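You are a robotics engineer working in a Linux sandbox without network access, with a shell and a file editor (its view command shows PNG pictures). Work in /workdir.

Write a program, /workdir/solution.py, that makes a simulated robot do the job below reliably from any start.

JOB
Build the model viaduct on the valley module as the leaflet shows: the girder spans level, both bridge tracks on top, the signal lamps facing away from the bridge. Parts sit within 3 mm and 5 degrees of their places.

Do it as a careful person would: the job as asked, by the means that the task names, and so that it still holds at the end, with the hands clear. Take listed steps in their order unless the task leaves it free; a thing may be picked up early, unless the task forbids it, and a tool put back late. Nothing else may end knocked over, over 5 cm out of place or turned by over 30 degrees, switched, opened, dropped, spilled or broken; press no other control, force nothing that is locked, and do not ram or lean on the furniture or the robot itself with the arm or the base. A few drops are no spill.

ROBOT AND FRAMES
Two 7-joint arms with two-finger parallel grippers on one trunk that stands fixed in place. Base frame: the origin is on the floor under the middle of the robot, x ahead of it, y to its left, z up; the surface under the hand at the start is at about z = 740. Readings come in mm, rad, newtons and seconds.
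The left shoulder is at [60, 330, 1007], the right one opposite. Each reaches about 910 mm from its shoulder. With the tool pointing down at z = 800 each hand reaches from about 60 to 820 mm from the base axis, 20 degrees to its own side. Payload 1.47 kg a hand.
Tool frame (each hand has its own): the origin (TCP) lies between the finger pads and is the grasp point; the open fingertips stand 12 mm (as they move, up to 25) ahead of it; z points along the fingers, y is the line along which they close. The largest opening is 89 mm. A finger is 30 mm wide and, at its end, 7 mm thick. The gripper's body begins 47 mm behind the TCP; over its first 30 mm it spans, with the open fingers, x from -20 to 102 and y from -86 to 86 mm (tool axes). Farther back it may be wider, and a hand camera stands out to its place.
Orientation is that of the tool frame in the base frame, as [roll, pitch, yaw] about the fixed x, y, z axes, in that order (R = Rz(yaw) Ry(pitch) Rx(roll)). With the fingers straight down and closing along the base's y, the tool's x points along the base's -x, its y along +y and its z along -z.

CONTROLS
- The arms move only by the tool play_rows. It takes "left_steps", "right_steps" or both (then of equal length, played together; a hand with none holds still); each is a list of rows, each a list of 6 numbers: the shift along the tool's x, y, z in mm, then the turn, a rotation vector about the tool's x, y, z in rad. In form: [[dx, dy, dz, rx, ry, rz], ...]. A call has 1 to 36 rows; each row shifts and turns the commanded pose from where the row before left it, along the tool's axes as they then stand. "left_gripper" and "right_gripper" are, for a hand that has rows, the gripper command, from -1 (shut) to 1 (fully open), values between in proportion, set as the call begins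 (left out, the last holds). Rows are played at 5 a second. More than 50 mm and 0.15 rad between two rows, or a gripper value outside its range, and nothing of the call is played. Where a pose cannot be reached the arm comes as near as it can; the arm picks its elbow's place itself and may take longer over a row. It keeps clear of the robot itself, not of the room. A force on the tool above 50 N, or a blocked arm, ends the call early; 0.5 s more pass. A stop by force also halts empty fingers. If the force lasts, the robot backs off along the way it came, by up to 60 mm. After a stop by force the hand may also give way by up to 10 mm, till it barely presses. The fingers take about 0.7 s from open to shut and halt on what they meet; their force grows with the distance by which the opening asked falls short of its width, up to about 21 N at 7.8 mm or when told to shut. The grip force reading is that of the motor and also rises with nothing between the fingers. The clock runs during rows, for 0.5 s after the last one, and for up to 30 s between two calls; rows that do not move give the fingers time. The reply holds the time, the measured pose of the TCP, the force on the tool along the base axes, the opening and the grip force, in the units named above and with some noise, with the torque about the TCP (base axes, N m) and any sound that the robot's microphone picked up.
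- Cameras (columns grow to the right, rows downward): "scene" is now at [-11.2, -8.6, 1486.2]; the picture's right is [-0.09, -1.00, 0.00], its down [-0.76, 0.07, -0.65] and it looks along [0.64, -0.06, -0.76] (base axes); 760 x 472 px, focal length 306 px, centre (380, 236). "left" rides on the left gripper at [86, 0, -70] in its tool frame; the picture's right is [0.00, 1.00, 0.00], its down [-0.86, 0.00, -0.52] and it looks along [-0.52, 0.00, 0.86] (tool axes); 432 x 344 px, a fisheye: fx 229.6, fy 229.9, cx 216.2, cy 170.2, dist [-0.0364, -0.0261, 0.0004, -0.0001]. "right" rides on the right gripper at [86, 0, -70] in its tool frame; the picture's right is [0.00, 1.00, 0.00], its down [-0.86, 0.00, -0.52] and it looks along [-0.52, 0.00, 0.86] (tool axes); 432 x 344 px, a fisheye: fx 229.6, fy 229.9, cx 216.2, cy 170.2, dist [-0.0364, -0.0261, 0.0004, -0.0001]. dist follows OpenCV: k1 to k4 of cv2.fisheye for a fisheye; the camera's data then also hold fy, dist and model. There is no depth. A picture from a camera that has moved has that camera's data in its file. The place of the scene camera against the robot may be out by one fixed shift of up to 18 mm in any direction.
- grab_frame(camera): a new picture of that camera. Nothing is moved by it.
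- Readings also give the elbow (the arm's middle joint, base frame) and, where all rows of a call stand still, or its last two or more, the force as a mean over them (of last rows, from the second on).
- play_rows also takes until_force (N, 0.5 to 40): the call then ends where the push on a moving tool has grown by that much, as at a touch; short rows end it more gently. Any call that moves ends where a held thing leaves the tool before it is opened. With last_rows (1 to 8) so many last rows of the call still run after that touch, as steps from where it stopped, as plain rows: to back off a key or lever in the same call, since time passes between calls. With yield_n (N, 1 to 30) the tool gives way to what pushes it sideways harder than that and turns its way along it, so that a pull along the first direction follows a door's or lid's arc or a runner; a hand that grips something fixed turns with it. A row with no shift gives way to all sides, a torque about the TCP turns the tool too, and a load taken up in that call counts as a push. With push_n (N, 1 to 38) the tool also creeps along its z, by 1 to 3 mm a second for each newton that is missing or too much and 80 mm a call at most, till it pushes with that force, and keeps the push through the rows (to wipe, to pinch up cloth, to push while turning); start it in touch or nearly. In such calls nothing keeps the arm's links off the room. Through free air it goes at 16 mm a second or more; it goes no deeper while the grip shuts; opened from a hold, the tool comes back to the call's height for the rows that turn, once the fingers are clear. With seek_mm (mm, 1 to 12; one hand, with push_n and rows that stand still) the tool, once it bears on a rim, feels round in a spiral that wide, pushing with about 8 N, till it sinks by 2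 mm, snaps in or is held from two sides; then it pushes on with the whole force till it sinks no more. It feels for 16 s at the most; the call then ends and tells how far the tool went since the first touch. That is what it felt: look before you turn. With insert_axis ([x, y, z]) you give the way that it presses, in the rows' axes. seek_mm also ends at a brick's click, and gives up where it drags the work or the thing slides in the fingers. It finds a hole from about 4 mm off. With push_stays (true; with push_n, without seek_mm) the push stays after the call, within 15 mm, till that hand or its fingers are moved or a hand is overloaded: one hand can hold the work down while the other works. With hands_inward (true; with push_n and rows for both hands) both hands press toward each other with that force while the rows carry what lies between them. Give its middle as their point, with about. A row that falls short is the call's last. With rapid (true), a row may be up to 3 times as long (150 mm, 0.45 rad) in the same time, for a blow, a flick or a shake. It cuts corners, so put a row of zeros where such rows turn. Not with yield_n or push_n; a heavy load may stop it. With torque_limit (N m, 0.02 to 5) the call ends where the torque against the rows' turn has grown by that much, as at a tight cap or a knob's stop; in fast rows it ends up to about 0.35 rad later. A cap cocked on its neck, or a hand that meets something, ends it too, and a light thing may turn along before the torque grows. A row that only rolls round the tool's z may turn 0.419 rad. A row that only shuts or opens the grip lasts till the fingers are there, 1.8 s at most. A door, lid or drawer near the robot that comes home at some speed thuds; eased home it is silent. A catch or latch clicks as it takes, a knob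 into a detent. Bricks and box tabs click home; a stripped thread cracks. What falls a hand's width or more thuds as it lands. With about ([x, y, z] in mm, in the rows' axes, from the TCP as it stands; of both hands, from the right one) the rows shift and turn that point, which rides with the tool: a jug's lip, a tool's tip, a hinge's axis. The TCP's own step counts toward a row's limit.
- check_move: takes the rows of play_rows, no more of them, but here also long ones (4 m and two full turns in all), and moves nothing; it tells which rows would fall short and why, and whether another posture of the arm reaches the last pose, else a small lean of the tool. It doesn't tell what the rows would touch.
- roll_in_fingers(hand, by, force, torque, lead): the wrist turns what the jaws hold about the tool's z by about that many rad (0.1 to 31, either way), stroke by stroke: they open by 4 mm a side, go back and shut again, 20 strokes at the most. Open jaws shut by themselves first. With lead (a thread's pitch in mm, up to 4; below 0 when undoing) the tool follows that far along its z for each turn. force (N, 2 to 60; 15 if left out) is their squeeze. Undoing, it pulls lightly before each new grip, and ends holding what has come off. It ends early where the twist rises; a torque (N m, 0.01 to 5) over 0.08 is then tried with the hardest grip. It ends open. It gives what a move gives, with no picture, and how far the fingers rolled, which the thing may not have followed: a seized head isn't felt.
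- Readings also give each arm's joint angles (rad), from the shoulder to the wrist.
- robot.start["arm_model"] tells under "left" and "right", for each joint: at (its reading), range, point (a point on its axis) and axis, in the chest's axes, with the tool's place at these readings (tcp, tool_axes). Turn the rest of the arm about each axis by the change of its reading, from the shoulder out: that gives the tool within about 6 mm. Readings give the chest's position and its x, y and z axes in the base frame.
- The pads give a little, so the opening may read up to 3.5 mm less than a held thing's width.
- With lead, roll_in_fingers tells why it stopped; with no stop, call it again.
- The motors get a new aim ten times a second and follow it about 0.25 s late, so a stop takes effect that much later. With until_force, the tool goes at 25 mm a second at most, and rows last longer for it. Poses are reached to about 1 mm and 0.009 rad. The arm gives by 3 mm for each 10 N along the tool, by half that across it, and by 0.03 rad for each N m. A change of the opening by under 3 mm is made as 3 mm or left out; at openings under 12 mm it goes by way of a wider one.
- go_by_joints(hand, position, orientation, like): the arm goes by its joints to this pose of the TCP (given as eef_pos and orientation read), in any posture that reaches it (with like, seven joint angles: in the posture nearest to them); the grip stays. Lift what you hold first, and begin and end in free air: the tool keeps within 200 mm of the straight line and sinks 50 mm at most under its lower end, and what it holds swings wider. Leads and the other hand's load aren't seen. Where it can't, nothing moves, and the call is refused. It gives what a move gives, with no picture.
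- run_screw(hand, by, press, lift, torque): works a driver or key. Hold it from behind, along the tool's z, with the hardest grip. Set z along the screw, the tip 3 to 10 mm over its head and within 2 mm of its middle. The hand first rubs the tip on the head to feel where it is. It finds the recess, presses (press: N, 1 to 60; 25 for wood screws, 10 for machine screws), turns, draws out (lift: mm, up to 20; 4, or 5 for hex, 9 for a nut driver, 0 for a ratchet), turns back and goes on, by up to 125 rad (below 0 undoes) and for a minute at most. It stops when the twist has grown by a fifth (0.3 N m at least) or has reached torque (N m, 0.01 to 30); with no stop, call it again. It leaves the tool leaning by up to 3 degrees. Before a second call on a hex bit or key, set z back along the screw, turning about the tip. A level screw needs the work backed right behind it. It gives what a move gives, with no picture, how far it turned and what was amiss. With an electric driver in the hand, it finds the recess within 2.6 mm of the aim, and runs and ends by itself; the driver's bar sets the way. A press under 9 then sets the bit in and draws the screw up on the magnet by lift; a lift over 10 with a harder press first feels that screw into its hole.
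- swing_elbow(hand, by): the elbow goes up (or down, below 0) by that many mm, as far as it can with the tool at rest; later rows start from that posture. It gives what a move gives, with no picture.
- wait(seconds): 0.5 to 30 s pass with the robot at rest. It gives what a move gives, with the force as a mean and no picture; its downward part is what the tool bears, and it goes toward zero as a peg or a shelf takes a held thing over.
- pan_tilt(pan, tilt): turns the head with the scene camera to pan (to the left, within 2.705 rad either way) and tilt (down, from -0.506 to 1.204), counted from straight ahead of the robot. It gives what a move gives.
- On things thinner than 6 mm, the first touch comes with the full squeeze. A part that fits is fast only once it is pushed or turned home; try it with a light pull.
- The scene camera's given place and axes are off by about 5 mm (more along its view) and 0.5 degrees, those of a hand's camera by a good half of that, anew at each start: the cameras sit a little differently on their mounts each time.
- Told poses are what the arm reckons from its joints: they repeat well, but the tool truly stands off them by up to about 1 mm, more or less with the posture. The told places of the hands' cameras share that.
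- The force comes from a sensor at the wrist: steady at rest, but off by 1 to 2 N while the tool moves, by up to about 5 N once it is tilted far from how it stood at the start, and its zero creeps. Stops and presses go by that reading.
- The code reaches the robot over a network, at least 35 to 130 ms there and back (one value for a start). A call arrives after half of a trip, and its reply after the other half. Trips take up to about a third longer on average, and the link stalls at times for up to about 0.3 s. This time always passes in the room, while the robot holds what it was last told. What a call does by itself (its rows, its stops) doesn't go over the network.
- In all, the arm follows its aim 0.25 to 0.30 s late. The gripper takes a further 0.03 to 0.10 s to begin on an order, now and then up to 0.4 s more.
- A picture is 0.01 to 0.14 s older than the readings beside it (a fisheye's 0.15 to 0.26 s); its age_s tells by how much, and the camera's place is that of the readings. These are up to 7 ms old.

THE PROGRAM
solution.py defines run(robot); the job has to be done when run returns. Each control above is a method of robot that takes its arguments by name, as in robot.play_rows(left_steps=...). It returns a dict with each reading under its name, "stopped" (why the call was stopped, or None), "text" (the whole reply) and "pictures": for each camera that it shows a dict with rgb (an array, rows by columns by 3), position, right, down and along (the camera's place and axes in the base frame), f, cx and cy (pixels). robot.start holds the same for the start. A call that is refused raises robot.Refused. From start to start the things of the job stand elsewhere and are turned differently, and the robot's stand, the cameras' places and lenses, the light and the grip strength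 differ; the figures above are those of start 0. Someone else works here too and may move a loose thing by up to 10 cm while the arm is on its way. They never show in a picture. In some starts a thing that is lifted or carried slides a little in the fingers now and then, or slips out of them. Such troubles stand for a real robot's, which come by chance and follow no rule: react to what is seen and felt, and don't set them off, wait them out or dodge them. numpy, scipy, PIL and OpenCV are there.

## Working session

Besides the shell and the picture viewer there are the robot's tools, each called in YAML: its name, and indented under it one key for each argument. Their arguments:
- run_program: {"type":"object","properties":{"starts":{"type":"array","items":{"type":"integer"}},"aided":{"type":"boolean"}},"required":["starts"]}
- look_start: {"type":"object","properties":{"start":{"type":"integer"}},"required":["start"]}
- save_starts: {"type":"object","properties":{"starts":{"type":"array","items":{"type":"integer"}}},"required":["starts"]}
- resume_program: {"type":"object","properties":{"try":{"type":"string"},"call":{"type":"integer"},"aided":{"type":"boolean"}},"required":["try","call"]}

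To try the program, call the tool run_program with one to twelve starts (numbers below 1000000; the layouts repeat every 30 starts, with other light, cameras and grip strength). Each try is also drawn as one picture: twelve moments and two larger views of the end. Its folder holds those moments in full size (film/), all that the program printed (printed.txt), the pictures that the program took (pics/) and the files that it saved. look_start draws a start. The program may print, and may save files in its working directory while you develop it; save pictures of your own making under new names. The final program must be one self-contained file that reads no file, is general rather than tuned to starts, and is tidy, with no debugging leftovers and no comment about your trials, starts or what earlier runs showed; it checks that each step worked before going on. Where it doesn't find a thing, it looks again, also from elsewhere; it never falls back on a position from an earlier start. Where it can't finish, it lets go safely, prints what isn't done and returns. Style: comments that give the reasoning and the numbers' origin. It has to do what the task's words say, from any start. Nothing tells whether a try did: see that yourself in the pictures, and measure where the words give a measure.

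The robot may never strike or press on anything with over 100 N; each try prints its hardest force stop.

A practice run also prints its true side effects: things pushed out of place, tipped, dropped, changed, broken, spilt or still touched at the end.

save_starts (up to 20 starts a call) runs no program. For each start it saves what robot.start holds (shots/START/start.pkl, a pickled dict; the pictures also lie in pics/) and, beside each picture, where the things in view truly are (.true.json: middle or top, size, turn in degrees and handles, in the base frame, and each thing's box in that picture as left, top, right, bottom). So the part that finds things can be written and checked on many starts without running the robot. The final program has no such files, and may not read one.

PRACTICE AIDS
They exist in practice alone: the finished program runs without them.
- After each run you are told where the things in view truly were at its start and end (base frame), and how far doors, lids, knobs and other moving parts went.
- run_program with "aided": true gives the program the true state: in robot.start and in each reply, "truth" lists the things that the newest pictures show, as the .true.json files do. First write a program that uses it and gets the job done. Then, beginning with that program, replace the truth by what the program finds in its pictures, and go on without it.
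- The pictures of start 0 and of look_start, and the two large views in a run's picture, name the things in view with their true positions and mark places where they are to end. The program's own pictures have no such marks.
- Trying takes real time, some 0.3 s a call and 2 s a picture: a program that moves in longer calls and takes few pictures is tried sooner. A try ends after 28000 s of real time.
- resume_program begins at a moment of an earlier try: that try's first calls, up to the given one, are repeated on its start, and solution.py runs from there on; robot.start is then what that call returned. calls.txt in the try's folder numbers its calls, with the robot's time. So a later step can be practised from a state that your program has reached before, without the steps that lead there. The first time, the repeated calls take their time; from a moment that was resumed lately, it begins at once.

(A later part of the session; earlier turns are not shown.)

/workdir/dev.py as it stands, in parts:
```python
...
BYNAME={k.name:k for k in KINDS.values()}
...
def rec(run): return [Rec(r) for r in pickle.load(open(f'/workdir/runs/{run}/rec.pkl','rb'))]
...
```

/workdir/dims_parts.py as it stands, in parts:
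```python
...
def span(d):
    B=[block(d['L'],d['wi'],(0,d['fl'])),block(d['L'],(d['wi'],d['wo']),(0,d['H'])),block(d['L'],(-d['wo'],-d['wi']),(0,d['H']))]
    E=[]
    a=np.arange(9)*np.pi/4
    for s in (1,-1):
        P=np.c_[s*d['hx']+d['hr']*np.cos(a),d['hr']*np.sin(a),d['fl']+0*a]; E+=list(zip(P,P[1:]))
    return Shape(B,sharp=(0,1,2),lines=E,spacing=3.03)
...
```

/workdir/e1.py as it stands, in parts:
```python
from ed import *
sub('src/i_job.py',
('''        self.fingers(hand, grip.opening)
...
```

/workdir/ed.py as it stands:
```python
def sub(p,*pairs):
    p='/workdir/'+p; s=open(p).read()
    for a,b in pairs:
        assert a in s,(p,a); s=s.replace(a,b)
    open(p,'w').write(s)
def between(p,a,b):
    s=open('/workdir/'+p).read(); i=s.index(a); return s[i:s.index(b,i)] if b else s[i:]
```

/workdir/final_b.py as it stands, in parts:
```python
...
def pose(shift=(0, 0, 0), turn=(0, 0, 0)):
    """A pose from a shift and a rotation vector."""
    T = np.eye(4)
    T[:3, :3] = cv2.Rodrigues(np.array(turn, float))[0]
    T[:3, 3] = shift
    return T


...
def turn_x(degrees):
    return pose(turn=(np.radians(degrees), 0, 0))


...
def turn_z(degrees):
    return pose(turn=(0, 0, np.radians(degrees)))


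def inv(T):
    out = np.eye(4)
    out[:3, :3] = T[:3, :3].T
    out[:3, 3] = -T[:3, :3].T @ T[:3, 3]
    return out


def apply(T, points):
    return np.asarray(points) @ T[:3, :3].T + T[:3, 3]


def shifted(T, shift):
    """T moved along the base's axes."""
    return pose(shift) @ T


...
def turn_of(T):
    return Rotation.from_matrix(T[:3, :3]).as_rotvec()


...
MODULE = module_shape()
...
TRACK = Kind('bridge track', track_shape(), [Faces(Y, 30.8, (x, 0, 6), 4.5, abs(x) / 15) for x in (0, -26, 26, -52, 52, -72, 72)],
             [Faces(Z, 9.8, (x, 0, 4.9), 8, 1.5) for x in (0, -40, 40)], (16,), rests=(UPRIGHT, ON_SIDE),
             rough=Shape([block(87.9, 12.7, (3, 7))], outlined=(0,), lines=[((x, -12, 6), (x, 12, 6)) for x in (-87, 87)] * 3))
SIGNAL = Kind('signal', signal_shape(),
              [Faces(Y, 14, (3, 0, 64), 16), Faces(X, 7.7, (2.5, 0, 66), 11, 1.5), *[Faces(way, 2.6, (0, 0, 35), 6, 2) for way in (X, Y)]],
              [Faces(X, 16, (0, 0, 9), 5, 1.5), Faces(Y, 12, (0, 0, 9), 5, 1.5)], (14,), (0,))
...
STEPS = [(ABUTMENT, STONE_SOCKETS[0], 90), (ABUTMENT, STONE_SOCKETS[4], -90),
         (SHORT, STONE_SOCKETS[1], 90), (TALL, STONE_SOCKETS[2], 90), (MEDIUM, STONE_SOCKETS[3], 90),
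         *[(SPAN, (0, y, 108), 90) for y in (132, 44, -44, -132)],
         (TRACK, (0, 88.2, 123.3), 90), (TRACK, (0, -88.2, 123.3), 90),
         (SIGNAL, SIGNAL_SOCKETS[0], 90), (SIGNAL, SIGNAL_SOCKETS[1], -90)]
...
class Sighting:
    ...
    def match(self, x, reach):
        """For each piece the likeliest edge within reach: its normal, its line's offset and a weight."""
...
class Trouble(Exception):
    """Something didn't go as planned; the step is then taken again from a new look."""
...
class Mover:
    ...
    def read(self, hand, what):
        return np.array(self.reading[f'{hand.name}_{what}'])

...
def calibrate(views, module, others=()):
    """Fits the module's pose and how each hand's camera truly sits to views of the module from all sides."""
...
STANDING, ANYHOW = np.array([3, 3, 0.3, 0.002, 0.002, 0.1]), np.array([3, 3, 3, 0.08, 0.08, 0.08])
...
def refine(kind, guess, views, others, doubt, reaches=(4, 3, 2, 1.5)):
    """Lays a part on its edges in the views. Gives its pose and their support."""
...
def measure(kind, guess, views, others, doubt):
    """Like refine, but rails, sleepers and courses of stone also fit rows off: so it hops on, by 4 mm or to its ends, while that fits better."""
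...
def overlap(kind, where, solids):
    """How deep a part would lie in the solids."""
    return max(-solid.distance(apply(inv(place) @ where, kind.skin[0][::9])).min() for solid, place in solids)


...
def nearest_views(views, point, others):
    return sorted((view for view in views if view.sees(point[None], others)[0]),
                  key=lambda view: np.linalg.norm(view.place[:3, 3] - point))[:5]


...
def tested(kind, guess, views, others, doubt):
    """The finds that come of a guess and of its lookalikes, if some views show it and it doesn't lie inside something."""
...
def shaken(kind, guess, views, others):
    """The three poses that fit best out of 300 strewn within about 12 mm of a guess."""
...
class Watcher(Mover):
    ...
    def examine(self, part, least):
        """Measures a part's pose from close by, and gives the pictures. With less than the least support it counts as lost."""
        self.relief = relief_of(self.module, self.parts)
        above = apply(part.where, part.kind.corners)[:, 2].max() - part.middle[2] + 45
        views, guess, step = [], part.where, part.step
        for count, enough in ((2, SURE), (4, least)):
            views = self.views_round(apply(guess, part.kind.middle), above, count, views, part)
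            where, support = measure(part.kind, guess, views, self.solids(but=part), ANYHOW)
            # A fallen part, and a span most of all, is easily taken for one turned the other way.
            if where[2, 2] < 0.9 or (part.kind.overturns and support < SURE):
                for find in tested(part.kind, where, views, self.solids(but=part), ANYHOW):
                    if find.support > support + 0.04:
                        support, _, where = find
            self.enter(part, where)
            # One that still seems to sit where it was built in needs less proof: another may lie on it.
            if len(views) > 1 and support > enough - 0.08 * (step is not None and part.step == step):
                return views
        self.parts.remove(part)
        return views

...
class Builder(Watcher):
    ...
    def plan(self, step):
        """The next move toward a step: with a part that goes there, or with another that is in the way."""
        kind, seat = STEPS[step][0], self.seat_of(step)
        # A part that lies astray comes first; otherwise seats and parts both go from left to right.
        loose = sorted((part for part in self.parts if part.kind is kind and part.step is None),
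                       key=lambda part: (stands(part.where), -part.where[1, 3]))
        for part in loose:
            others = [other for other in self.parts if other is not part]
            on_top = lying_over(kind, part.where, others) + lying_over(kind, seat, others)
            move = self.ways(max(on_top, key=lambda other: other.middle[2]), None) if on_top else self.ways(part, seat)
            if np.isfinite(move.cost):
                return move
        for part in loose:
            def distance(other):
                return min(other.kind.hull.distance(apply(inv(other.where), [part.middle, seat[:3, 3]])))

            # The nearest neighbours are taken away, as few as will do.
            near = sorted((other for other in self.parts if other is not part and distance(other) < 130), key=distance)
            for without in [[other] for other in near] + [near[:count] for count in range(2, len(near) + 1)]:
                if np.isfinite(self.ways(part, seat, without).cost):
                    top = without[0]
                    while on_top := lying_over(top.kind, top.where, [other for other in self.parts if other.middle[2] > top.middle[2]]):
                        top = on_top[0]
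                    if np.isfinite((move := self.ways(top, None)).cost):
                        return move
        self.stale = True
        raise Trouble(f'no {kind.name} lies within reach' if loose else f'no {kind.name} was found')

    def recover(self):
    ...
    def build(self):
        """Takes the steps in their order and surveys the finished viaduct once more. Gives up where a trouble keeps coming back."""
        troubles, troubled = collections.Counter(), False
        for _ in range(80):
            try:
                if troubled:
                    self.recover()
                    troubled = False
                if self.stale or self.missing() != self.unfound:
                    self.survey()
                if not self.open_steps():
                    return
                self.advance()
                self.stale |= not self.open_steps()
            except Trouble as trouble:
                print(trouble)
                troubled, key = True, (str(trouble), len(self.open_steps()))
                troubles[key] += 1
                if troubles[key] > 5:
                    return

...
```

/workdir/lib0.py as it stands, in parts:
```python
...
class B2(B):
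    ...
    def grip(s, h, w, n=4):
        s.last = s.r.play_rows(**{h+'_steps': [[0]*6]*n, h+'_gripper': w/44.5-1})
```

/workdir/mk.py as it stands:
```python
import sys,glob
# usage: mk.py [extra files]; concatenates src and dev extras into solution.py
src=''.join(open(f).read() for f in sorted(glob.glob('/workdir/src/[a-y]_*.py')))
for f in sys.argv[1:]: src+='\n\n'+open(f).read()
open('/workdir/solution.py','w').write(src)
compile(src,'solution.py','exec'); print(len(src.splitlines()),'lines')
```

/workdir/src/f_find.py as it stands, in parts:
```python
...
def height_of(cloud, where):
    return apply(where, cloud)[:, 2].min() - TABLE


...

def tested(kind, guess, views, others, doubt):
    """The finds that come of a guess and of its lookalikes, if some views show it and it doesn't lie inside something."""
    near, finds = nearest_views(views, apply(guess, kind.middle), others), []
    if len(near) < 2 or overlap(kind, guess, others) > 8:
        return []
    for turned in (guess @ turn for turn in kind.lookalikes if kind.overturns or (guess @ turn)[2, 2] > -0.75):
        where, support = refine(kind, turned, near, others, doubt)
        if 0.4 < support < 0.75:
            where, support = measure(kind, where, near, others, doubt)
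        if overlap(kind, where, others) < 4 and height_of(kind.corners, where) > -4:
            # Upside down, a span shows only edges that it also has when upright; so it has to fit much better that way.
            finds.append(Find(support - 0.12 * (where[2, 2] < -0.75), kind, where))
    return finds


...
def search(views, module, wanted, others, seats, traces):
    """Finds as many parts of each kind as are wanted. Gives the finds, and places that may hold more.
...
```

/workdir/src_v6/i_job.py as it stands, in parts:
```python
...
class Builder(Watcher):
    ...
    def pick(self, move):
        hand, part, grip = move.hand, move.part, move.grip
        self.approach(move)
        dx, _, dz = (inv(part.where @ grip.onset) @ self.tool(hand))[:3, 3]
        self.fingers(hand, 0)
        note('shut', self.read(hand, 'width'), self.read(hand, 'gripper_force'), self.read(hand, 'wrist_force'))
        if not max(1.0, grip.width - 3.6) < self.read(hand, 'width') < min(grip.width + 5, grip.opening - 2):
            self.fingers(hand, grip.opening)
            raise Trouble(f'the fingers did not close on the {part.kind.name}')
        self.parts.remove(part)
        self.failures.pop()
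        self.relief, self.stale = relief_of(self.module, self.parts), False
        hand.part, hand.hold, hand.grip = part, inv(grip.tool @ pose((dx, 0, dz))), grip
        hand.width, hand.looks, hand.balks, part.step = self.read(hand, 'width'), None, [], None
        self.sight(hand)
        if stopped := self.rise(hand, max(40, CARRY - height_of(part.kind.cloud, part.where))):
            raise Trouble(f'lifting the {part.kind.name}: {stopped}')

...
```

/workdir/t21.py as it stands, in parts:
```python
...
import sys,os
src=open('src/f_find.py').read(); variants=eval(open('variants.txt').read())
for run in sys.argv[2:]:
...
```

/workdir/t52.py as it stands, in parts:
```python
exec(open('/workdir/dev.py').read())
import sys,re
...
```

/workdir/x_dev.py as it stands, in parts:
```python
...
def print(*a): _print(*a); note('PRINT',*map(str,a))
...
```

View /workdir/v/a.png

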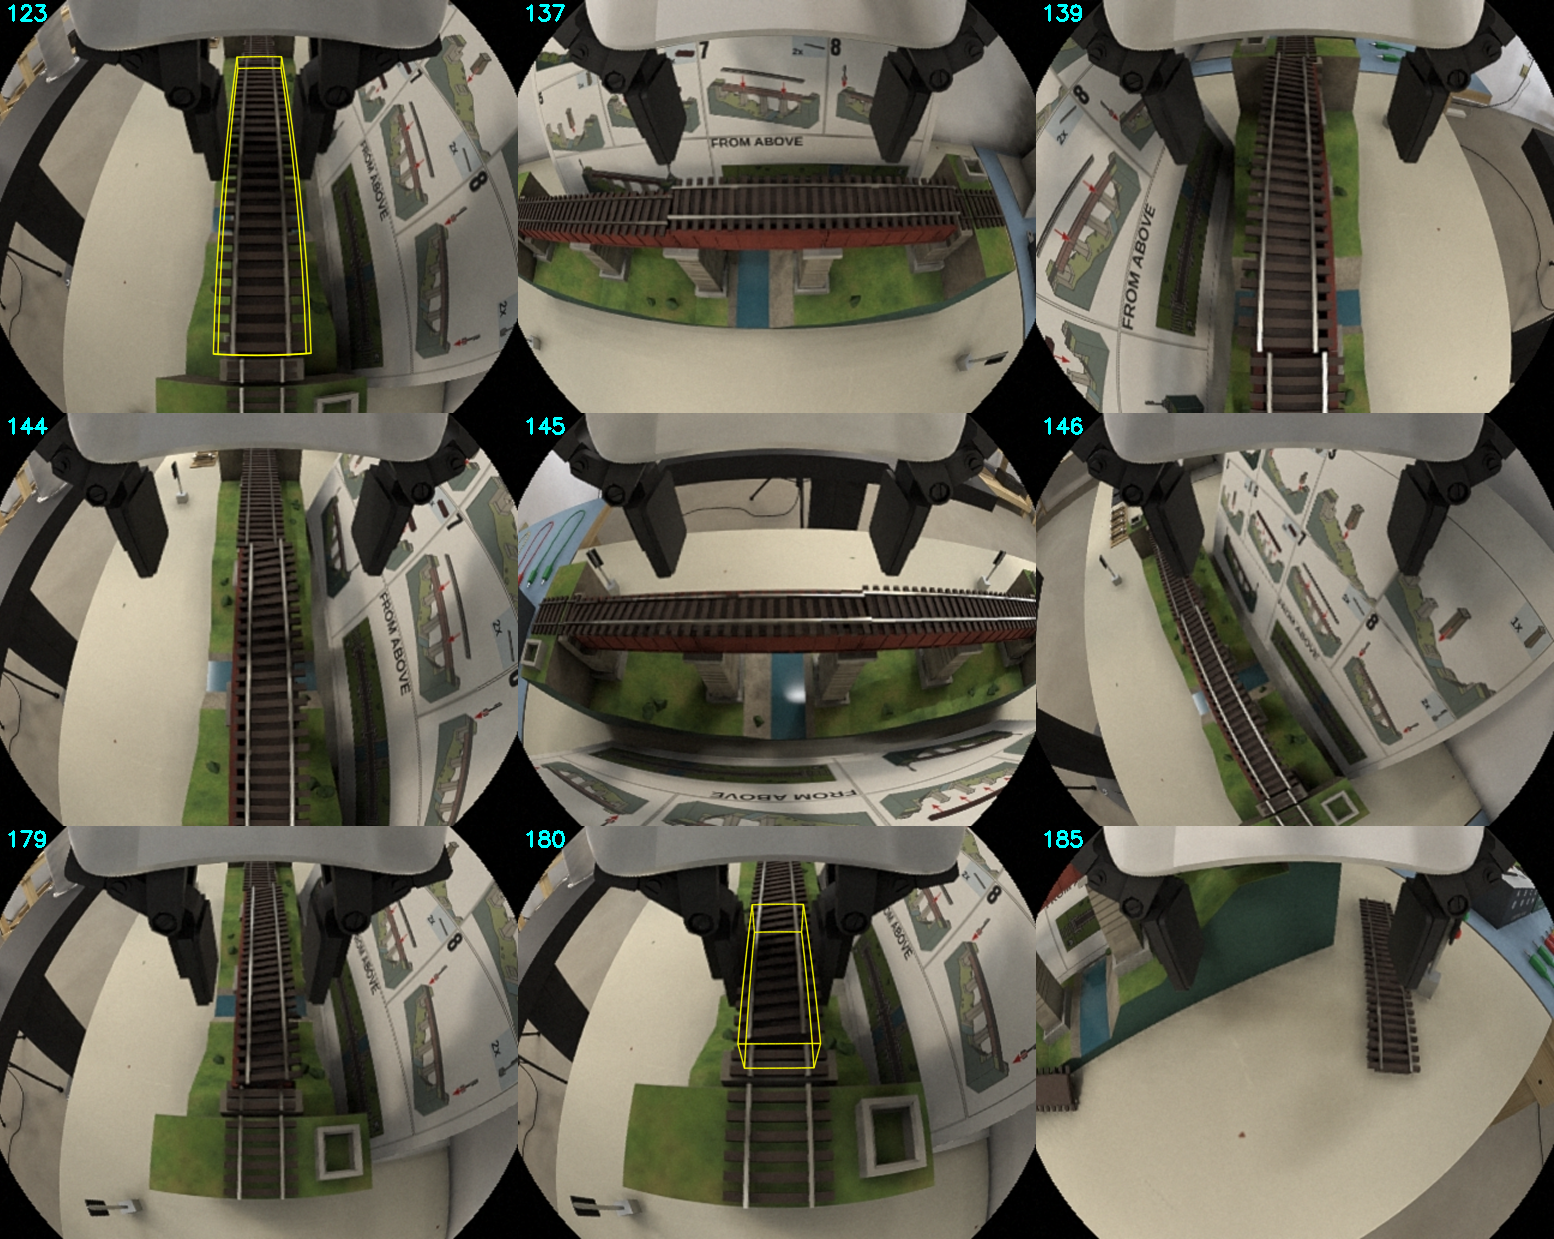

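```bash
cd /workdir && export OMP_NUM_THREADS=1 && cat > t_125.py <<'EOF'
exec(open('/workdir/dev.py').read())
np.set_printoptions(precision=2,suppress=True)
R=rec('051_start125'); t0=time.time()
views=[R[i]['view'] for i in range(124,144)]
module=R[144]['module']
built=[(BYNAME[n],w) for n,w,s in R[143]['parts'] if s]
others=[(MODULE,module)]+[(k.shape,w) for k,w in built]
module,sup=calibrate(views,module,others[1:]); print(sup,time.time()-t0)
seat=module@pose(STEPS[10][1])@turn_z(90)
def pr(tag,where,s):
    D=inv(seat)@where; print(tag,round(s,2),D[:3,3],np.degrees(turn_of(D)),'ov',round(overlap(TRACK,where,others),1),round(time.time()-t0))
near=nearest_views(views,apply(seat,TRACK.middle),others); print([views.index(v)+124 for v in near])
pr('refine',*refine(TRACK,seat,near,others,ANYHOW))
pr('measure',*measure(TRACK,seat,near,others,ANYHOW))
for f in tested(TRACK,seat,views,others,ANYHOW): pr('tested',f.where,f.support)
for g in shaken(TRACK,shifted(seat,(0,0,5)),views,others):
    pr('shaken',g,0)
    for f in tested(TRACK,g,views,others,ANYHOW): pr('  tested',f.where,f.support)
for roll in (-15,15):
  for dy in (-4,0,4):
    pr('roll %d %d'%(roll,dy),*measure(TRACK,seat@pose((0,dy,3))@turn_x(roll),near,others,ANYHOW))
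EOF
python3 t_125.py; grep -n "def fit" -A45 src/c_view.py | head -80; grep -n "def lying_over" -A14 src/*.py
```

```text
0.8422910799812691 1.0351269245147705
[143, 139, 137, 138, 134]
refine 0.51 [ 0.17 -0.79  0.23] [ 3.37 -0.5   0.43] ov 0.6 1
measure 0.77 [-0.04 -4.55  3.61] [-11.98   0.11  -0.03] ov -0.2 6
tested 0.78 [-0.04 -4.62  3.62] [-12.42   0.1   -0.05] ov -0.2 10
shaken 0 [-2.7  -4.72  3.51] [-11.01  -2.57   1.5 ] ov 2.3 17
  tested 0.77 [-0.04 -4.59  3.59] [-12.18   0.09  -0.03] ov -0.2 21
shaken 0 [ 0.1  -2.97  2.79] [-3.14 -1.44 -1.1 ] ov 1.4 21
  tested 0.75 [ 0.01 -4.4   3.52] [-10.93  -0.22  -0.07] ov 0.1 21
shaken 0 [10.17 -3.29  7.02] [-1.95 -2.91 -0.44] ov 1.1 21
  tested 0.76 [ 6.49 -4.61  3.59] [-12.25   0.09  -0.04] ov 2.3 28
roll -15 -4 0.77 [-0.04 -4.6   3.59] [-12.23   0.09  -0.04] ov -0.2 30
roll -15 0 0.77 [-0.04 -4.62  3.61] [-12.37   0.09  -0.06] ov -0.3 37
roll -15 4 0.77 [-0.05 -4.64  3.63] [-12.57   0.11  -0.05] ov -0.3 43
roll 15 -4 0.77 [-0.04 -4.6   3.59] [-12.25   0.09  -0.04] ov -0.2 49
roll 15 0 0.77 [-0.04 -4.62  3.61] [-12.35   0.09  -0.05] ov -0.2 55
roll 15 4 0.77 [-0.04 -4.6   3.58] [-12.23   0.07  -0.04] ov -0.2 60
113:def fit(sightings, doubt, reaches, start=None):
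114-    """Finds the parameters that lay the shapes' edges on the pictures' edges.
115-
116-    Each parameter is expected within its `doubt` of zero. Edges are sought within each of the
117-    `reaches` (px) in turn. Returns the parameters and the mean support.
118-    """
119-    doubt = np.array(doubt, float)
120-    x = np.zeros(len(doubt)) if start is None else np.array(start, float)
121-    sightings = [s for s in sightings if len(s.points)]
122-    if not sightings:
123-        return x, 0.5
124-    for reach in reaches:
125-        matches = [s.match(x, reach) for s in sightings]
126-        weight = np.concatenate([m[2] for m in matches])
127-
128-        def misses(at):
129-            return np.concatenate([(s.pixels(at) * m[0]).sum(1) - m[1] for s, m in zip(sightings, matches)])
130-
131-        miss = misses(x)
132-        slope = np.transpose([(misses(x + d) - miss) / 1e-3 for d in np.diag(doubt * 1e-3)])
133-        step = np.zeros(len(x))
134-        for _ in range(4):
135-            # Neighbouring pieces err alike, so each counts as good to 0.7 px though it reads finer.
136-            w = weight / (1 + ((miss + slope @ step) / (0.4 * reach)) ** 2) ** 2 / 0.7 ** 2
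137-            normal = slope.T @ (slope * w[:, None]) + np.eye(len(x))
138-            step = -np.linalg.solve(normal, slope.T @ (w * miss) + x / doubt)
139-        x = x + step * doubt
140-    # A few pieces fit anywhere by chance, so ten that tell nothing are counted in.
141-    return x, np.concatenate([s.support(x) for s in sightings] + [np.full(10, 0.5)]).mean()
src/g_plan.py:93:def lying_over(kind, where, parts):
src/g_plan.py-94-    """The parts that are in the way of lifting a part from a pose or lowering it there."""
src/g_plan.py-95-    points, normals, _, _ = kind.shape.skin(3.0)
src/g_plan.py-96-    # Pins and girders reach up to 5.5 mm into what rests on them.
src/g_plan.py-97-    points = apply(where, points[normals @ where[2, :3] < -0.5]) + (0, 0, 6.5)
src/g_plan.py-98-    return [part for part in parts if part.kind.shape.hides(
src/g_plan.py-99-        apply(inv(part.where), points[0] + 1e4 * Z), apply(inv(part.where), points), -0.5).sum() > 1]
src/g_plan.py-100-
src/g_plan.py-101-
src/g_plan.py-102-def cheapest(moves):
src/g_plan.py-103-    return min([Move(np.inf), *moves], key=lambda move: move.cost)
src/g_plan.py-104-
src/g_plan.py-105-
src/g_plan.py-106-class Planner:
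src/g_plan.py-107-    """Prices the ways to move a part. Tight room, a stretched arm, a leaning hand and a poor view cost more.
```

```bash
cd /workdir && sed -n 1,100p src/c_view.py; grep -n "last_held" src/*.py
```

```text
# ---------------------------------------------------------------- pictures and edge fitting

class View:
    """One picture with its camera's lens and place."""

    def __init__(self, picture):
        self.rgb = picture['rgb']
        self.focal = np.array([picture['f'], picture.get('fy', picture['f'])])
        self.centre = np.array([picture['cx'], picture['cy']])
        self.dist = picture.get('dist') if picture.get('model') == 'fisheye' else None
        self.told = pose_along(picture['position'], [picture['right'], picture['down'], picture['along']])
        self.place = self.told
        self.in_front = []      # the robot's own solids with their poses
        smooth = cv2.GaussianBlur(self.rgb.astype(np.float32), (0, 0), 0.6)
        slopes = [cv2.Scharr(smooth, -1, dx, 1 - dx) / 32 for dx in (1, 0)]
        # Most of a picture is plain, so the lower slopes in its middle tell its grain.
        self.grain = max(0.5, np.percentile(np.linalg.norm(slopes[0][40:-60, 90:-90], axis=2), 30))
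        # They are kept in whole hundredths of the grain, as a search holds dozens of views.
        self.slopes = [np.rint(100 * slope / self.grain).astype(np.int16) for slope in slopes]

    def detail(self):
        """The fine light and dark pattern, with strong edges counting little more than faint ones."""
        grey = self.rgb.mean(2, np.float32)
        return np.tanh((cv2.GaussianBlur(grey, (0, 0), 1.0) - cv2.GaussianBlur(grey, (0, 0), 2.5)) / (2 * self.grain))

    def pixels(self, points):
        """Where points given in the camera's axes lie in the picture."""
        side, depth = points[..., :2], points[..., 2:]
        if self.dist is None:
            return self.centre + self.focal * side / np.maximum(depth, 1.0)
        radius = np.hypot(side[..., :1], side[..., 1:]) + 1e-9
        angle = np.arctan2(radius, depth)
        bent = np.minimum(angle, 1.2) ** 2
        k = self.dist
        return self.centre + self.focal * side * (angle / radius * (1 + bent * (k[0] + bent * (k[1] + bent * (k[2] + bent * k[3])))))

    def project(self, points):
        return self.pixels(apply(inv(self.place), points))

    def covers(self, pixels, margin=4):
        """Whether pixels lie in the picture; a fisheye's goes black 222 px from its centre."""
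        inside = ((pixels > margin) & (pixels < np.array(self.rgb.shape[1::-1]) - 1 - margin)).all(-1)
        if self.dist is not None:
            inside &= np.linalg.norm(pixels - self.centre, axis=-1) < 212 - margin
        return inside

    def sees(self, points, others=()):
        """Whether points lie in the picture with none of the robot or the other solids before them."""
        seen = self.covers(self.project(points))
        for (solid, where), grow in [(s, 1.5) for s in self.in_front] + [(s, -0.25) for s in others]:
            if seen.any():
                back = inv(where)
                seen[seen] = ~solid.hides(apply(back, self.place[:3, 3]), apply(back, points[seen]), grow)
        return seen


def sample(image, pixels):
    """Reads an image between its pixels."""
    flat = np.asarray(pixels, np.float32).reshape(-1, 2)
    grid = np.resize(flat, (-(-len(flat) // 512), 512, 2))     # remap takes rows of under 32767
    values = cv2.remap(image, grid, None, cv2.INTER_LINEAR, borderMode=cv2.BORDER_REPLICATE)
    return values.reshape(-1, *image.shape[2:])[:len(flat)].reshape(*np.shape(pixels)[:-1], *image.shape[2:])


class Sighting:
    """The edges of one shape in one picture. `relative` turns fit parameters into its pose in the camera's axes."""

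    def __init__(self, view, shape, where, relative, others=(), keep=None):
        self.view, self.relative = view, relative
        seen = shape.facing(apply(inv(where), view.place[:3, 3]))
        if keep is not None:
            seen &= keep
        seen[seen] = view.sees(apply(where, shape.points[seen]), others)
        self.points, self.pieces = shape.points[seen], shape.pieces[seen]

    def pixels(self, x, points=None):
        return self.view.pixels(apply(self.relative(x), self.points if points is None else points))

    def contrast(self, x, steps):
        """The change of colour across each piece at steps along its normal, in units of the grain."""
        at = self.pixels(x)
        along = self.pixels(x, self.points + self.pieces / 2) - self.pixels(x, self.points - self.pieces / 2)
        normal = unit(along[:, ::-1] * (1, -1) + 1e-9)
        grid = (at[:, None, None] + normal[:, None, None] * steps[:, None, None]
                + along[:, None, None] * np.array([-1 / 3, 0, 1 / 3])[:, None])
        across = sum(sample(self.view.slopes[i], grid).mean(2, np.float32) * normal[:, i, None, None] for i in (0, 1))
        return at, normal, np.linalg.norm(across, axis=-1) / 100

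    def match(self, x, reach):
        """For each piece the likeliest edge within reach: its normal, its line's offset and a weight."""
        steps = np.arange(-reach - 0.5, reach + 0.75, 0.5)
        at, normal, strength = self.contrast(x, steps)
        before, middle, after = strength[:, :-2], strength[:, 1:-1], strength[:, 2:]
        peaks = np.sqrt(middle) * ((middle >= before) & (middle > after))
        best = np.argmax(peaks * np.exp(-(steps[1:-1] / reach) ** 2), axis=1)
        pick = np.arange(len(at)), best
        offset = steps[1:-1][best] + 0.25 * (before - after)[pick] / np.minimum((before - 2 * middle + after)[pick], -1e-6)
src/e_move.py:42:        self.last_held = []             # the kind of part that was last in a hand, and where
src/e_move.py:53:                self.last_held = [(hand.part.kind, self.read(hand, 'eef_pos'))]
src/h_look.py:170:        finds, places = search(views, self.module, self.missing(), self.solids(), seats, self.last_held + self.traces)
```

```bash
cd /workdir && export OMP_NUM_THREADS=1 && cat > t_hold.py <<'EOF'
import glob,re,collections
D=collections.defaultdict(list)
for f in sorted(glob.glob('runs/0[345]*/notes.txt')):
    kind=None
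    for l in open(f):
        m=re.match(r'MOVE (.*?) (left|right) \S+ (\S+)',l)
        if m: kind=m.group(1); w=float(m.group(3))
        m=re.match(r'\s+shut (\S+) .*?hold \[.*?\] \[.*?\] (\S+)',l)
        if m: D[kind].append((float(m.group(2)),w,float(m.group(1)),f.split('/')[1]))
for k,v in D.items():
    v.sort(); print(k,len(v),v[:7])
    print('   excess width',sorted([(round(b-a,1),a,s,r) for s,a,b,r in v])[-4:])
EOF
python3 t_hold.py
python3 - <<'EOF'
from ed import *
sub('src/f_find.py',
('''def tested(kind, guess, views, others, doubt):
    """The finds that come of a guess and of its lookalikes, if some views show it and it doesn't lie inside something."""''',
'''def can_lie(kind, where, others):
    """Whether a part can lie so: inside nothing, but on something. Up to 30 mm high, that may be a part not yet found."""
    depth, height = overlap(kind, where, others), height_of(kind.corners, where)
    return depth < 4 and height > -4 and (depth > -6 or height < 30)


def tested(kind, guess, views, others, doubt):
    """The finds that come of a guess and of its lookalikes, if some views show it and it can lie there."""'''),
('''        if overlap(kind, where, others) < 4 and height_of(kind.corners, where) > -4:
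''','''        if can_lie(kind, where, others):
'''))
EOF
cat > t_125b.py <<'EOF'
exec(open('/workdir/dev.py').read())
np.set_printoptions(precision=2,suppress=True)
R=rec('051_start125'); t0=time.time()
views=[R[i]['view'] for i in range(124,144)]
module=R[144]['module']
built=[(BYNAME[n],w) for n,w,s in R[143]['parts'] if s]
others=[(MODULE,module)]+[(k.shape,w) for k,w in built]
module,sup=calibrate(views,module,others[1:])
seats=[(STEPS[s][0],module@pose(STEPS[s][1])@turn_z(STEPS[s][2])) for s in (10,11,12)]
finds,places=search(views,module,collections.Counter({TRACK:1,SIGNAL:2}),others,seats,[(TRACK,np.array([646.7,-229,905.8]))])
for f in finds: print(f.kind.name,round(f.support,2),f.where[:3,3],f.where[2,:3])
print(time.time()-t0)
EOF
timeout 400 python3 t_125b.py
```

```text
abutment 245 [(0.44, 38.0, 39.1, '040_start53'), (0.44, 38.0, 39.2, '047_start113'), (0.45, 38.0, 39.1, '044_start83'), (0.5, 38.0, 38.1, '046_start109'), (0.53, 38.0, 38.0, '041_start52'), (0.54, 38.0, 38.0, '041_start52'), (0.56, 38.0, 38.0, '044_start82')]
   excess width [(0.2, 38.0, 0.86, '047_start112'), (1.1, 38.0, 0.44, '040_start53'), (1.1, 38.0, 0.45, '044_start83'), (1.2, 38.0, 0.44, '047_start113')]
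girder span 348 [(0.38, 28.0, 28.1, '041_start48'), (0.46, 28.0, 30.8, '051_start125'), (0.5, 28.0, 28.1, '044_start87'), (0.51, 28.0, 28.1, '041_start48'), (0.61, 28.0, 28.1, '042_start67'), (0.66, 28.0, 28.0, '041_start49'), (0.68, 28.0, 27.9, '051_start130')]
   excess width [(0.2, 28.0, 0.82, '051_start119'), (0.2, 28.0, 0.84, '051_start119'), (0.2, 28.0, 0.85, '051_start133'), (2.8, 28.0, 0.46, '051_start125')]
short pier 84 [(0.5, 24.0, 23.5, '047_start111'), (0.5, 24.0, 23.6, '041_start51'), (0.5, 24.0, 24.0, '044_start81'), (0.5, 24.0, 24.0, '047_start111'), (0.5, 38.0, 38.0, '042_start63'), (0.62, 24.0, 23.7, '044_start85'), (0.65, 24.0, 23.6, '047_start115')]
   excess width [(0.0, 24.0, 0.75, '045_start91'), (0.0, 38.0, 0.5, '042_start63'), (0.0, 38.0, 0.75, '041_start52'), (0.2, 38.0, 0.79, '047_start112')]
tall pier 84 [(0.62, 24.0, 23.6, '046_start104'), (0.66, 24.0, 23.5, '051_start134'), (0.66, 24.0, 24.0, '039_start44'), (0.68, 24.0, 24.0, '046_start100'), (0.7, 38.0, 37.6, '041_start52'), (0.7, 38.0, 38.0, '042_start69'), (0.71, 38.0, 37.7, '045_start92')]
   excess width [(0.1, 38.0, 0.73, '041_start48'), (0.1, 38.0, 0.73, '046_start106'), (0.1, 38.0, 0.82, '046_start109'), (0.2, 38.0, 0.86, '042_start66')]
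medium pier 92 [(0.59, 38.0, 38.0, '042_start69'), (0.6, 24.0, 23.7, '045_start94'), (0.6, 38.0, 38.0, '041_start49'), (0.66, 24.0, 24.1, '047_start118'), (0.67, 36.12, 36.0, '032_start37'), (0.68, 20.0, 20.1, '045_start96'), (0.68, 24.0, 23.9, '045_start95')]
   excess width [(0.1, 38.0, 0.82, '040_start53'), (0.2, 24.0, 0.83, '045_start98'), (0.2, 24.0, 0.84, '042_start68'), (0.2, 38.0, 0.84, '047_start112')]
bridge track 176 [(0.6, 30.8, 30.8, '041_start56'), (0.64, 30.8, 30.8, '047_start110'), (0.65, 30.8, 30.8, '039_start45'), (0.65, 30.8, 30.8, '047_start114'), (0.66, 30.8, 30.7, '046_start100'), (0.67, 30.8, 30.8, '042_start63'), (0.68, 30.8, 30.8, '047_start110')]
   excess width [(0.5, 30.8, 0.84, '042_start66'), (0.5, 30.8, 0.86, '047_start116'), (0.5, 30.8, 0.88, '045_start96'), (0.6, 30.8, 0.88, '040_start55')]
signal 172 [(0.53, 7.7, 9.1, '045_start94'), (0.54, 14.0, 13.9, '046_start107'), (0.55, 14.0, 14.0, '042_start65'), (0.56, 2.6, 3.5, '044_start83'), (0.56, 14.0, 13.9, '040_start53'), (0.56, 14.0, 14.1, '046_start109'), (0.57, 14.0, 13.9, '047_start116')]
   excess width [(1.5, 7.7, 0.75, '037_start36'), (1.5, 7.7, 0.75, '038_start36'), (1.5, 7.7, 0.76, '036_start36'), (1.6, 7.7, 0.69, '044_start83')]
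signal 0.81 [ 528.47 -397.97  740.51] [-0.  0.  1.]
signal 0.8 [519.29 117.27 740.35] [-0. -0.  1.]
bridge track 0.78 [ 651.3  -229.13  866.92] [-0.   -0.22  0.98]
49.41820526123047
```

```bash
cd /workdir && export OMP_NUM_THREADS=1 && python3 - <<'EOF'
from ed import *
sub('src/i_job.py',
('''        if not max(1.0, grip.width - 3.6) < self.read(hand, 'width') < min(grip.width + 5, grip.opening - 2):
''','''        # The pads give by up to 3.5 mm. Too wide means another thing: a track is only 2.8 mm wider than a span.
        if not max(1.0, grip.width - 3.6) < self.read(hand, 'width') < min(grip.width + 2.4, grip.opening - 2):
'''))
EOF
cat mkres.py; sed -n 478,500p runs/051_start125/calls.txt | cut -c1-200; python3 - <<'EOF'
exec(open('/workdir/dev.py').read())
R=rec('051_start125')
for i in (122,123,124,125): print(i,R[i]['call'],R[i]['held'],len(R[i]['parts']))
EOF
```

```text
# writes x_res.py: the builder's state at a recorded look, for resume tests; prints the call to resume at
import sys,pickle,numpy as np,re
run,i=sys.argv[1],int(sys.argv[2]); R=pickle.load(open(f'runs/{run}/rec.pkl','rb')); r=R[i]
corr={q['hand']:q['corr'].tolist() for q in R[:i+1]}
total=len(open(f'runs/{run}/calls.txt').read().strip().split('\n'))
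looks=[int(l.split()[0]) for l in open(f'runs/{run}/calls.txt') if 'grab_frame' in l]
open('x_res.py','w').write(f'''
_init=Builder.__init__
def _res_init(self,robot):
    _init(self,robot); self.module=np.array({r['module'].tolist()}); K={{k.name:k for k,_,_ in STEPS}}
    for a,w in {[(a,w.tolist()) for a,w,b in r['parts'] if b]}:
        p=Part(K[a],np.array(w)); self.enter(p,p.where); self.parts.append(p)
    for h in self.hands: h.correction=np.array({corr}.get(h.name,[0]*6))
    self.relief=relief_of(self.module,self.parts); self.last_held=[(K[{[q["held"] for q in R[:i] if q["held"]][-1]!r}],np.array({R[i-1]["tool"][:3,3].tolist()}))]
    for h in self.hands:
        if height_of(self.cloud(h),self.tool(h))<160: self.draw_up(h)
Builder.__init__=_res_init
''')
print('call',looks[i-len(R)])
478 729.3 s play_rows
479 731.0 s go_by_joints
480 732.1 s wait
481 732.1 s grab_frame
482 734.5 s play_rows
483 736.1 s wait
484 737.6 s wait
485 738.0 s play_rows
486 743.1 s go_by_joints
487 745.4 s go_by_joints
488 746.5 s wait
489 746.5 s grab_frame
490 748.7 s go_by_joints
491 749.7 s wait
492 749.8 s grab_frame
493 752.3 s go_by_joints
494 753.3 s wait
495 753.4 s grab_frame
496 755.1 s go_by_joints
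497 756.1 s wait
498 756.2 s grab_frame
499 758.3 s go_by_joints
500 759.4 s wait
122 477 bridge track 12
123 481 bridge track 12
124 489 None 10
125 492 None 10
```

```bash
cd /workdir && export OMP_NUM_THREADS=1 && python3 mkres.py 051_start125 124 && python3 mk.py x_dev.py x_res.py
```

```text
call 489
2131 lines
```

resume_program:
  try: "051_start125"
  call: 489

```text
start 125: the program ran to its end; ended at 2210 s after 725 calls; force stops 0; side effects: vd track1 on the floor; picture: runs/052_start125/film.png
truly, at the start (base frame, mm): short stone pier middle [674.0, -407.0, 774.0], turned 74.0 degrees; tall stone pier middle [506.0, 164.0, 790.0], turned -44.0 degrees; medium stone pier middle [813.0, 121.0, 782.0], turned 34.0 degrees; stone abutment middle [589.0, 171.0, 770.0], turned 146.0 degrees; bridge track middle [471.0, -27.0, 745.0], turned -87.0 degrees; track signal middle [520.0, 118.0, 781.0], turned 174.0 degrees; stone abutment middle [477.0, -432.0, 770.0], turned 164.0 degrees; bridge track middle [468.0, -266.0, 745.0], turned -93.0 degrees; track signal middle [529.0, -397.0, 781.0], turned -154.0 degrees; girder span middle [731.0, 228.0, 750.0], turned -99.0 degrees; girder span middle [547.0, -143.0, 750.0], turned -79.0 degrees; girder span middle [573.0, -468.0, 750.0], turned 67.0 degrees; girder span middle [550.0, -312.0, 750.0], turned -108.0 degrees; underframe middle [525.0, 590.0, 746.0], turned -90.0 degrees; wheelset middle [530.0, 406.0, 754.0], turned -90.0 degrees; valley module middle [647.0, -140.0, 808.0], turned -90.0 degrees
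truly, at the end (base frame, mm): short stone pier middle [647.0, -53.0, 820.0], turned 90.0 degrees; tall stone pier middle [647.0, -141.0, 804.0], turned -90.0 degrees; medium stone pier middle [647.0, -228.0, 812.0], turned 90.0 degrees; stone abutment middle [647.0, 35.0, 842.0], turned 90.0 degrees; bridge track middle [562.0, -41.0, 745.0], turned -85.0 degrees; track signal middle [520.0, 118.0, 781.0], turned 174.0 degrees; stone abutment middle [647.0, -316.0, 842.0], turned -90.0 degrees; bridge track middle [289.0, -418.0, 5.0], turned -85.0 degrees; track signal middle [529.0, -397.0, 781.0], turned -154.0 degrees; girder span middle [647.0, -9.0, 858.0], turned -90.0 degrees; girder span middle [647.0, -96.0, 858.0], turned -90.0 degrees; girder span middle [647.0, -272.0, 858.0], turned 90.0 degrees; girder span middle [550.0, -312.0, 750.0], turned -108.0 degrees; truck frame middle [640.0, 395.0, 748.0], turned -90.0 degrees; truck frame middle [640.0, 300.0, 748.0], turned -90.0 degrees; wheelset middle [530.0, 361.0, 754.0], turned -90.0 degrees
no girder span was found
no girder span was found
no girder span was found
it')
                             ^^^^^^^^^^^^^^^^^^^^^^^^^^^^^^^^^^^^
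RuntimeError: dev time limit
```

```bash
cd /workdir && cp final_b.py solution.py && cut -c1-210 runs/052_start125/notes.txt | grep -v "place" | head -75
```

```text
 | #0 | #1 | #2 | #3 | #4 | #5 | #6 | #7 | #8 | #9
PRINT call 32 ['heard: thud, thud'] | #10 | #11 | #12 | #13 | #14 | #15 | #16 | #17 | #18 | #19
survey 20 [646.8 -140.9] -0.00 0.84
  found signal 0.82 [528.6 -398.2 740.5] [-0.0 0.0 1.0]
  found signal 0.78 [519.5 117.2 740.4] [-0.0 -0.0 1.0]
  found bridge track 0.75 [562.0 -41.3 739.9] [-0.0 -0.0 1.0]
  built bridge track [0.8 0.5] 0.30 True | #20 | #21
  left [-0.0 0.3 1.7] [-2.0 0.5 0.3] 0.34 | #22 | #23
  left [0.1 -0.0 2.1] [-1.6 -0.0 0.0] 0.31
  built girder span [0.4 0.6] 0.78 True
  built girder span [1.6 3.4] 0.36 True | #24 | #25
  left [-87.7 0.2 0.5] [-0.5 0.3 -0.3] 0.81
  built girder span [0.2 0.4] 0.81 True
  built girder span [0.2 0.3] 0.79 True
  found bridge track 0.59 [748.4 407.1 835.6] [1.0 0.2 -0.2] | #26 | #27
  left [-3.7 4.1 4.5] [-6.4 0.7 0.6] 0.54 | #28 | #29
  left [3.4 3.2 5.1] [-6.9 0.3 -0.5] 0.61
PRINT no girder span was found | #30 | #31 | #32 | #33 | #34 | #35 | #36 | #37 | #38 | #39 | #40 | #41 | #42 | #43 | #44 | #45 | #46 | #47 | #48 | #49
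survey 20 [646.8 -140.8] -0.00 0.84
  found signal 0.82 [528.5 -397.9 740.5] [-0.0 0.0 1.0]
  found signal 0.80 [519.5 117.3 740.5] [-0.0 -0.0 1.0]
  found bridge track 0.74 [562.0 -41.3 739.8] [-0.0 -0.0 1.0]
  found bridge track 0.59 [738.2 374.2 836.7] [-1.0 0.2 0.2] | #50 | #51
  left [-8.9 -4.3 2.0] [27.6 0.4 0.6] 0.54 | #52 | #53
  left [0.3 0.8 0.6] [-0.0 0.2 0.3] 0.48
  built girder span [0.7 0.4] 0.80 True
  built girder span [0.7 0.4] 0.80 True
  built girder span [0.2 0.3] 0.79 True
  built girder span [0.2 0.5] 0.77 True
  found bridge track 0.51 [551.4 333.2 759.1] [-0.1 -1.0 -0.1] | #63 | #64
  left [-3.8 0.9 -1.3] [-1.5 -0.4 -0.9] 0.39 | #65 | #66
  left [-3.8 0.4 -1.2] [-1.2 -0.2 -0.5] 0.36
  found bridge track 0.53 [714.0 -231.3 752.4] [-0.0 -1.0 0.0]
  left [0.0 0.0 0.0] [0.0 0.0 0.0] 0.50
  left [0.0 0.0 0.0] [0.0 0.0 0.0] 0.50
  found bridge track 0.52 [713.8 -230.8 752.5] [-0.0 -1.0 0.0]
  left [0.0 0.0 0.0] [0.0 0.0 0.0] 0.50
  left [0.0 0.0 0.0] [0.0 0.0 0.0] 0.50
PRINT no girder span was found | #89 | #90 | #91 | #92 | #93 | #94 | #95 | #96 | #97 | #98 | #99 | #100 | #101 | #102 | #103 | #104 | #105 | #106 | #107 | #108
survey 20 [646.7 -140.9] -0.00 0.83
  found signal 0.81 [528.5 -398.2 740.6] [-0.0 0.0 1.0]
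  found signal 0.80 [519.4 117.3 740.5] [-0.0 -0.0 1.0]
  found bridge track 0.73 [561.8 -41.4 739.5] [-0.0 -0.0 1.0]
  found bridge track 0.53 [837.2 174.0 758.1] [-0.0 0.7 -0.7] | #109 | #110
  left [2.4 -13.0 -0.2] [0.5 -0.4 1.4] 0.60 | #111 | #112
  left [1.6 -17.2 -0.6] [1.9 -0.1 2.0] 0.58
  built girder span [0.3 0.4] 0.78 True
  built girder span [0.3 0.4] 0.78 True
  built girder span [0.2 0.4] 0.76 True
  built girder span [0.3 0.5] 0.76 True
  found bridge track 0.61 [818.2 197.8 778.0] [0.0 -0.7 -0.7] | #122 | #123
  left [0.6 -15.0 0.3] [0.5 -0.2 5.3] 0.54 | #124 | #125
  left [-1.2 -5.2 4.3] [3.8 0.4 1.7] 0.49
  found bridge track 0.61 [841.4 186.6 745.5] [0.0 0.7 0.7] | #135 | #136 | flipped 0.52 0.58
  left [-1.9 9.6 -1.3] [177.2 -7.7 -0.1] 0.58 | #137 | #138
  left [91.0 -0.4 -0.7] [0.3 0.2 -2.9] 0.53
  found bridge track 0.62 [558.9 339.0 765.1] [0.0 0.9 -0.5] | #148 | #149
  left [-0.4 -8.5 1.2] [-5.0 0.2 0.4] 0.51 | #150 | #151
  left [0.4 3.3 0.2] [-4.9 0.1 -1.0] 0.33
PRINT no girder span was found | #158 | #159 | #160 | #161 | #162 | #163 | #164 | #165 | #166 | #167 | #168 | #169 | #170 | #171 | #172 | #173 | #174 | #175 | #176 | #177
survey 20 [646.7 -140.9] -0.00 0.84
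  found signal 0.82 [528.5 -398.0 740.6] [-0.0 0.0 1.0]
  found signal 0.80 [519.3 117.2 740.5] [-0.0 -0.0 1.0]
  found bridge track 0.74 [561.9 -41.4 739.8] [-0.0 -0.0 1.0]
  found bridge track 0.56 [840.8 282.8 745.8] [0.0 -0.8 0.6] | #178
  left [4.2 -0.4 -0.9] [3.4 0.2 0.9] 0.51 | #179
  left [4.2 -0.2 -1.6] [7.6 0.3 1.2] 0.55
  built girder span [0.5 0.5] 0.80 True
  built girder span [0.5 0.5] 0.80 True
  built girder span [0.2 0.4] 0.79 True
  built girder span [0.4 0.6] 0.76 True
  found bridge track 0.59 [760.6 395.8 825.8] [-1.0 0.1 0.3] | #189 | #190
  left [1.2 6.9 -1.4] [36.1 1.8 -2.4] 0.54 | #191 | #192
  left [1.1 6.9 -1.4] [35.2 0.4 1.9] 0.56
  found bridge track 0.50 [812.0 180.0 768.0] [0.2 -0.7 0.7]
```

```bash
cd /workdir && export OMP_NUM_THREADS=1 && grep -n "class Trouble" -A4 src/*.py && python3 - <<'EOF'
import re,glob
from ed import *
sub('src/h_look.py',
('''            # One that still seems to sit where it was built in needs less proof: another may lie on it.
            if len(views) > 1 and support > enough - 0.08 * (step is not None and part.step == step):
''','''            # Spans look alike, so the fit of one that is gone may land on its neighbour.
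            twice = part.step is not None and sum(other.step == part.step for other in self.parts) > 1
            # One that still seems to sit where it was built in needs less proof: another may lie on it.
            if len(views) > 1 and not twice and support > enough - 0.08 * (step is not None and part.step == step):
'''))
sub('src/i_job.py',
('''        raise Trouble(f'no {kind.name} lies within reach' if loose else f'no {kind.name} was found')
''','''        raise Trouble(f'no {kind.name} lies within reach') if loose else NotFound(f'no {kind.name} was found')
'''),
('''                if troubles[key] > 5:
''','''                if troubles[key] >= trouble.tries:
'''))
for f in glob.glob('src/*.py'):
    s=open(f).read()
    m=re.search(r'class Trouble\(Exception\):\n    """.*?"""\n',s,re.S)
    if m:
        s=s[:m.end()]+'''
    tries = 6


class NotFound(Trouble):
    """A part that is needed wasn't found. Each try is a whole survey with four rounds of close looks, so fewer will do."""

    tries = 3
'''+s[m.end():]
        open(f,'w').write(s); print('patched',f)
EOF
python3 final.py && cp solution.py final_c.py && diff final_b.py final_c.py; python3 -c "import solution; print(solution.NotFound.tries, solution.Trouble.tries)"; stat -c '%y %n' runs/050_start1*/film.png runs/050_start1*/solution.py | cut -c12-19,36-
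```

```text
src/e_move.py:5:class Trouble(Exception):
src/e_move.py-6-    """Something didn't go as planned; the step is then taken again from a new look."""
src/e_move.py-7-
src/e_move.py-8-
src/e_move.py-9-class Refusal(Trouble):
patched src/e_move.py
2072 lines, longest 165
677a678,685
>     tries = 6
> 
> 
> class NotFound(Trouble):
>     """A part that is needed wasn't found. Each try is a whole survey with four rounds of close looks, so fewer will do."""
> 
>     tries = 3
> 
1180a1189,1194
> def can_lie(kind, where, others):
>     """Whether a part can lie so: inside nothing, but on something. Up to 30 mm high, that may be a part not yet found."""
>     depth, height = overlap(kind, where, others), height_of(kind.corners, where)
>     return depth < 4 and height > -4 and (depth > -6 or height < 30)
> 
> 
1182c1196
<     """The finds that come of a guess and of its lookalikes, if some views show it and it doesn't lie inside something."""
---
>     """The finds that come of a guess and of its lookalikes, if some views show it and it can lie there."""
1190c1204
<         if overlap(kind, where, others) < 4 and height_of(kind.corners, where) > -4:
---
>         if can_lie(kind, where, others):
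1656a1671,1672
>             # Spans look alike, so the fit of one that is gone may land on its neighbour.
>             twice = part.step is not None and sum(other.step == part.step for other in self.parts) > 1
1658c1674
<             if len(views) > 1 and support > enough - 0.08 * (step is not None and part.step == step):
---
>             if len(views) > 1 and not twice and support > enough - 0.08 * (step is not None and part.step == step):
1856c1872,1873
<         if not max(1.0, grip.width - 3.6) < self.read(hand, 'width') < min(grip.width + 5, grip.opening - 2):
---
>         # The pads give by up to 3.5 mm. Too wide means another thing: a track is only 2.8 mm wider than a span.
>         if not max(1.0, grip.width - 3.6) < self.read(hand, 'width') < min(grip.width + 2.4, grip.opening - 2):
1989c2006
<         raise Trouble(f'no {kind.name} lies within reach' if loose else f'no {kind.name} was found')
---
>         raise Trouble(f'no {kind.name} lies within reach') if loose else NotFound(f'no {kind.name} was found')
2034c2051
<                 if troubles[key] > 5:
---
>                 if troubles[key] >= trouble.tries:
3 6
00:00:00 runs/050_start119/film.png
00:00:00 runs/050_start120/film.png
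00:00:00 runs/050_start121/film.png
00:00:00 runs/050_start122/film.png
00:00:00 runs/050_start123/film.png
00:00:00 runs/050_start124/film.png
00:00:00 runs/050_start125/film.png
00:00:00 runs/050_start126/film.png
00:00:00 runs/050_start127/film.png
00:00:00 runs/050_start128/film.png
19:37:00 runs/050_start119/solution.py
19:37:00 runs/050_start120/solution.py
19:37:26 runs/050_start121/solution.py
19:37:14 runs/050_start122/solution.py
19:37:00 runs/050_start123/solution.py
19:37:00 runs/050_start124/solution.py
19:37:14 runs/050_start125/solution.py
19:37:13 runs/050_start126/solution.py
19:37:12 runs/050_start127/solution.py
19:37:27 runs/050_start128/solution.py
```

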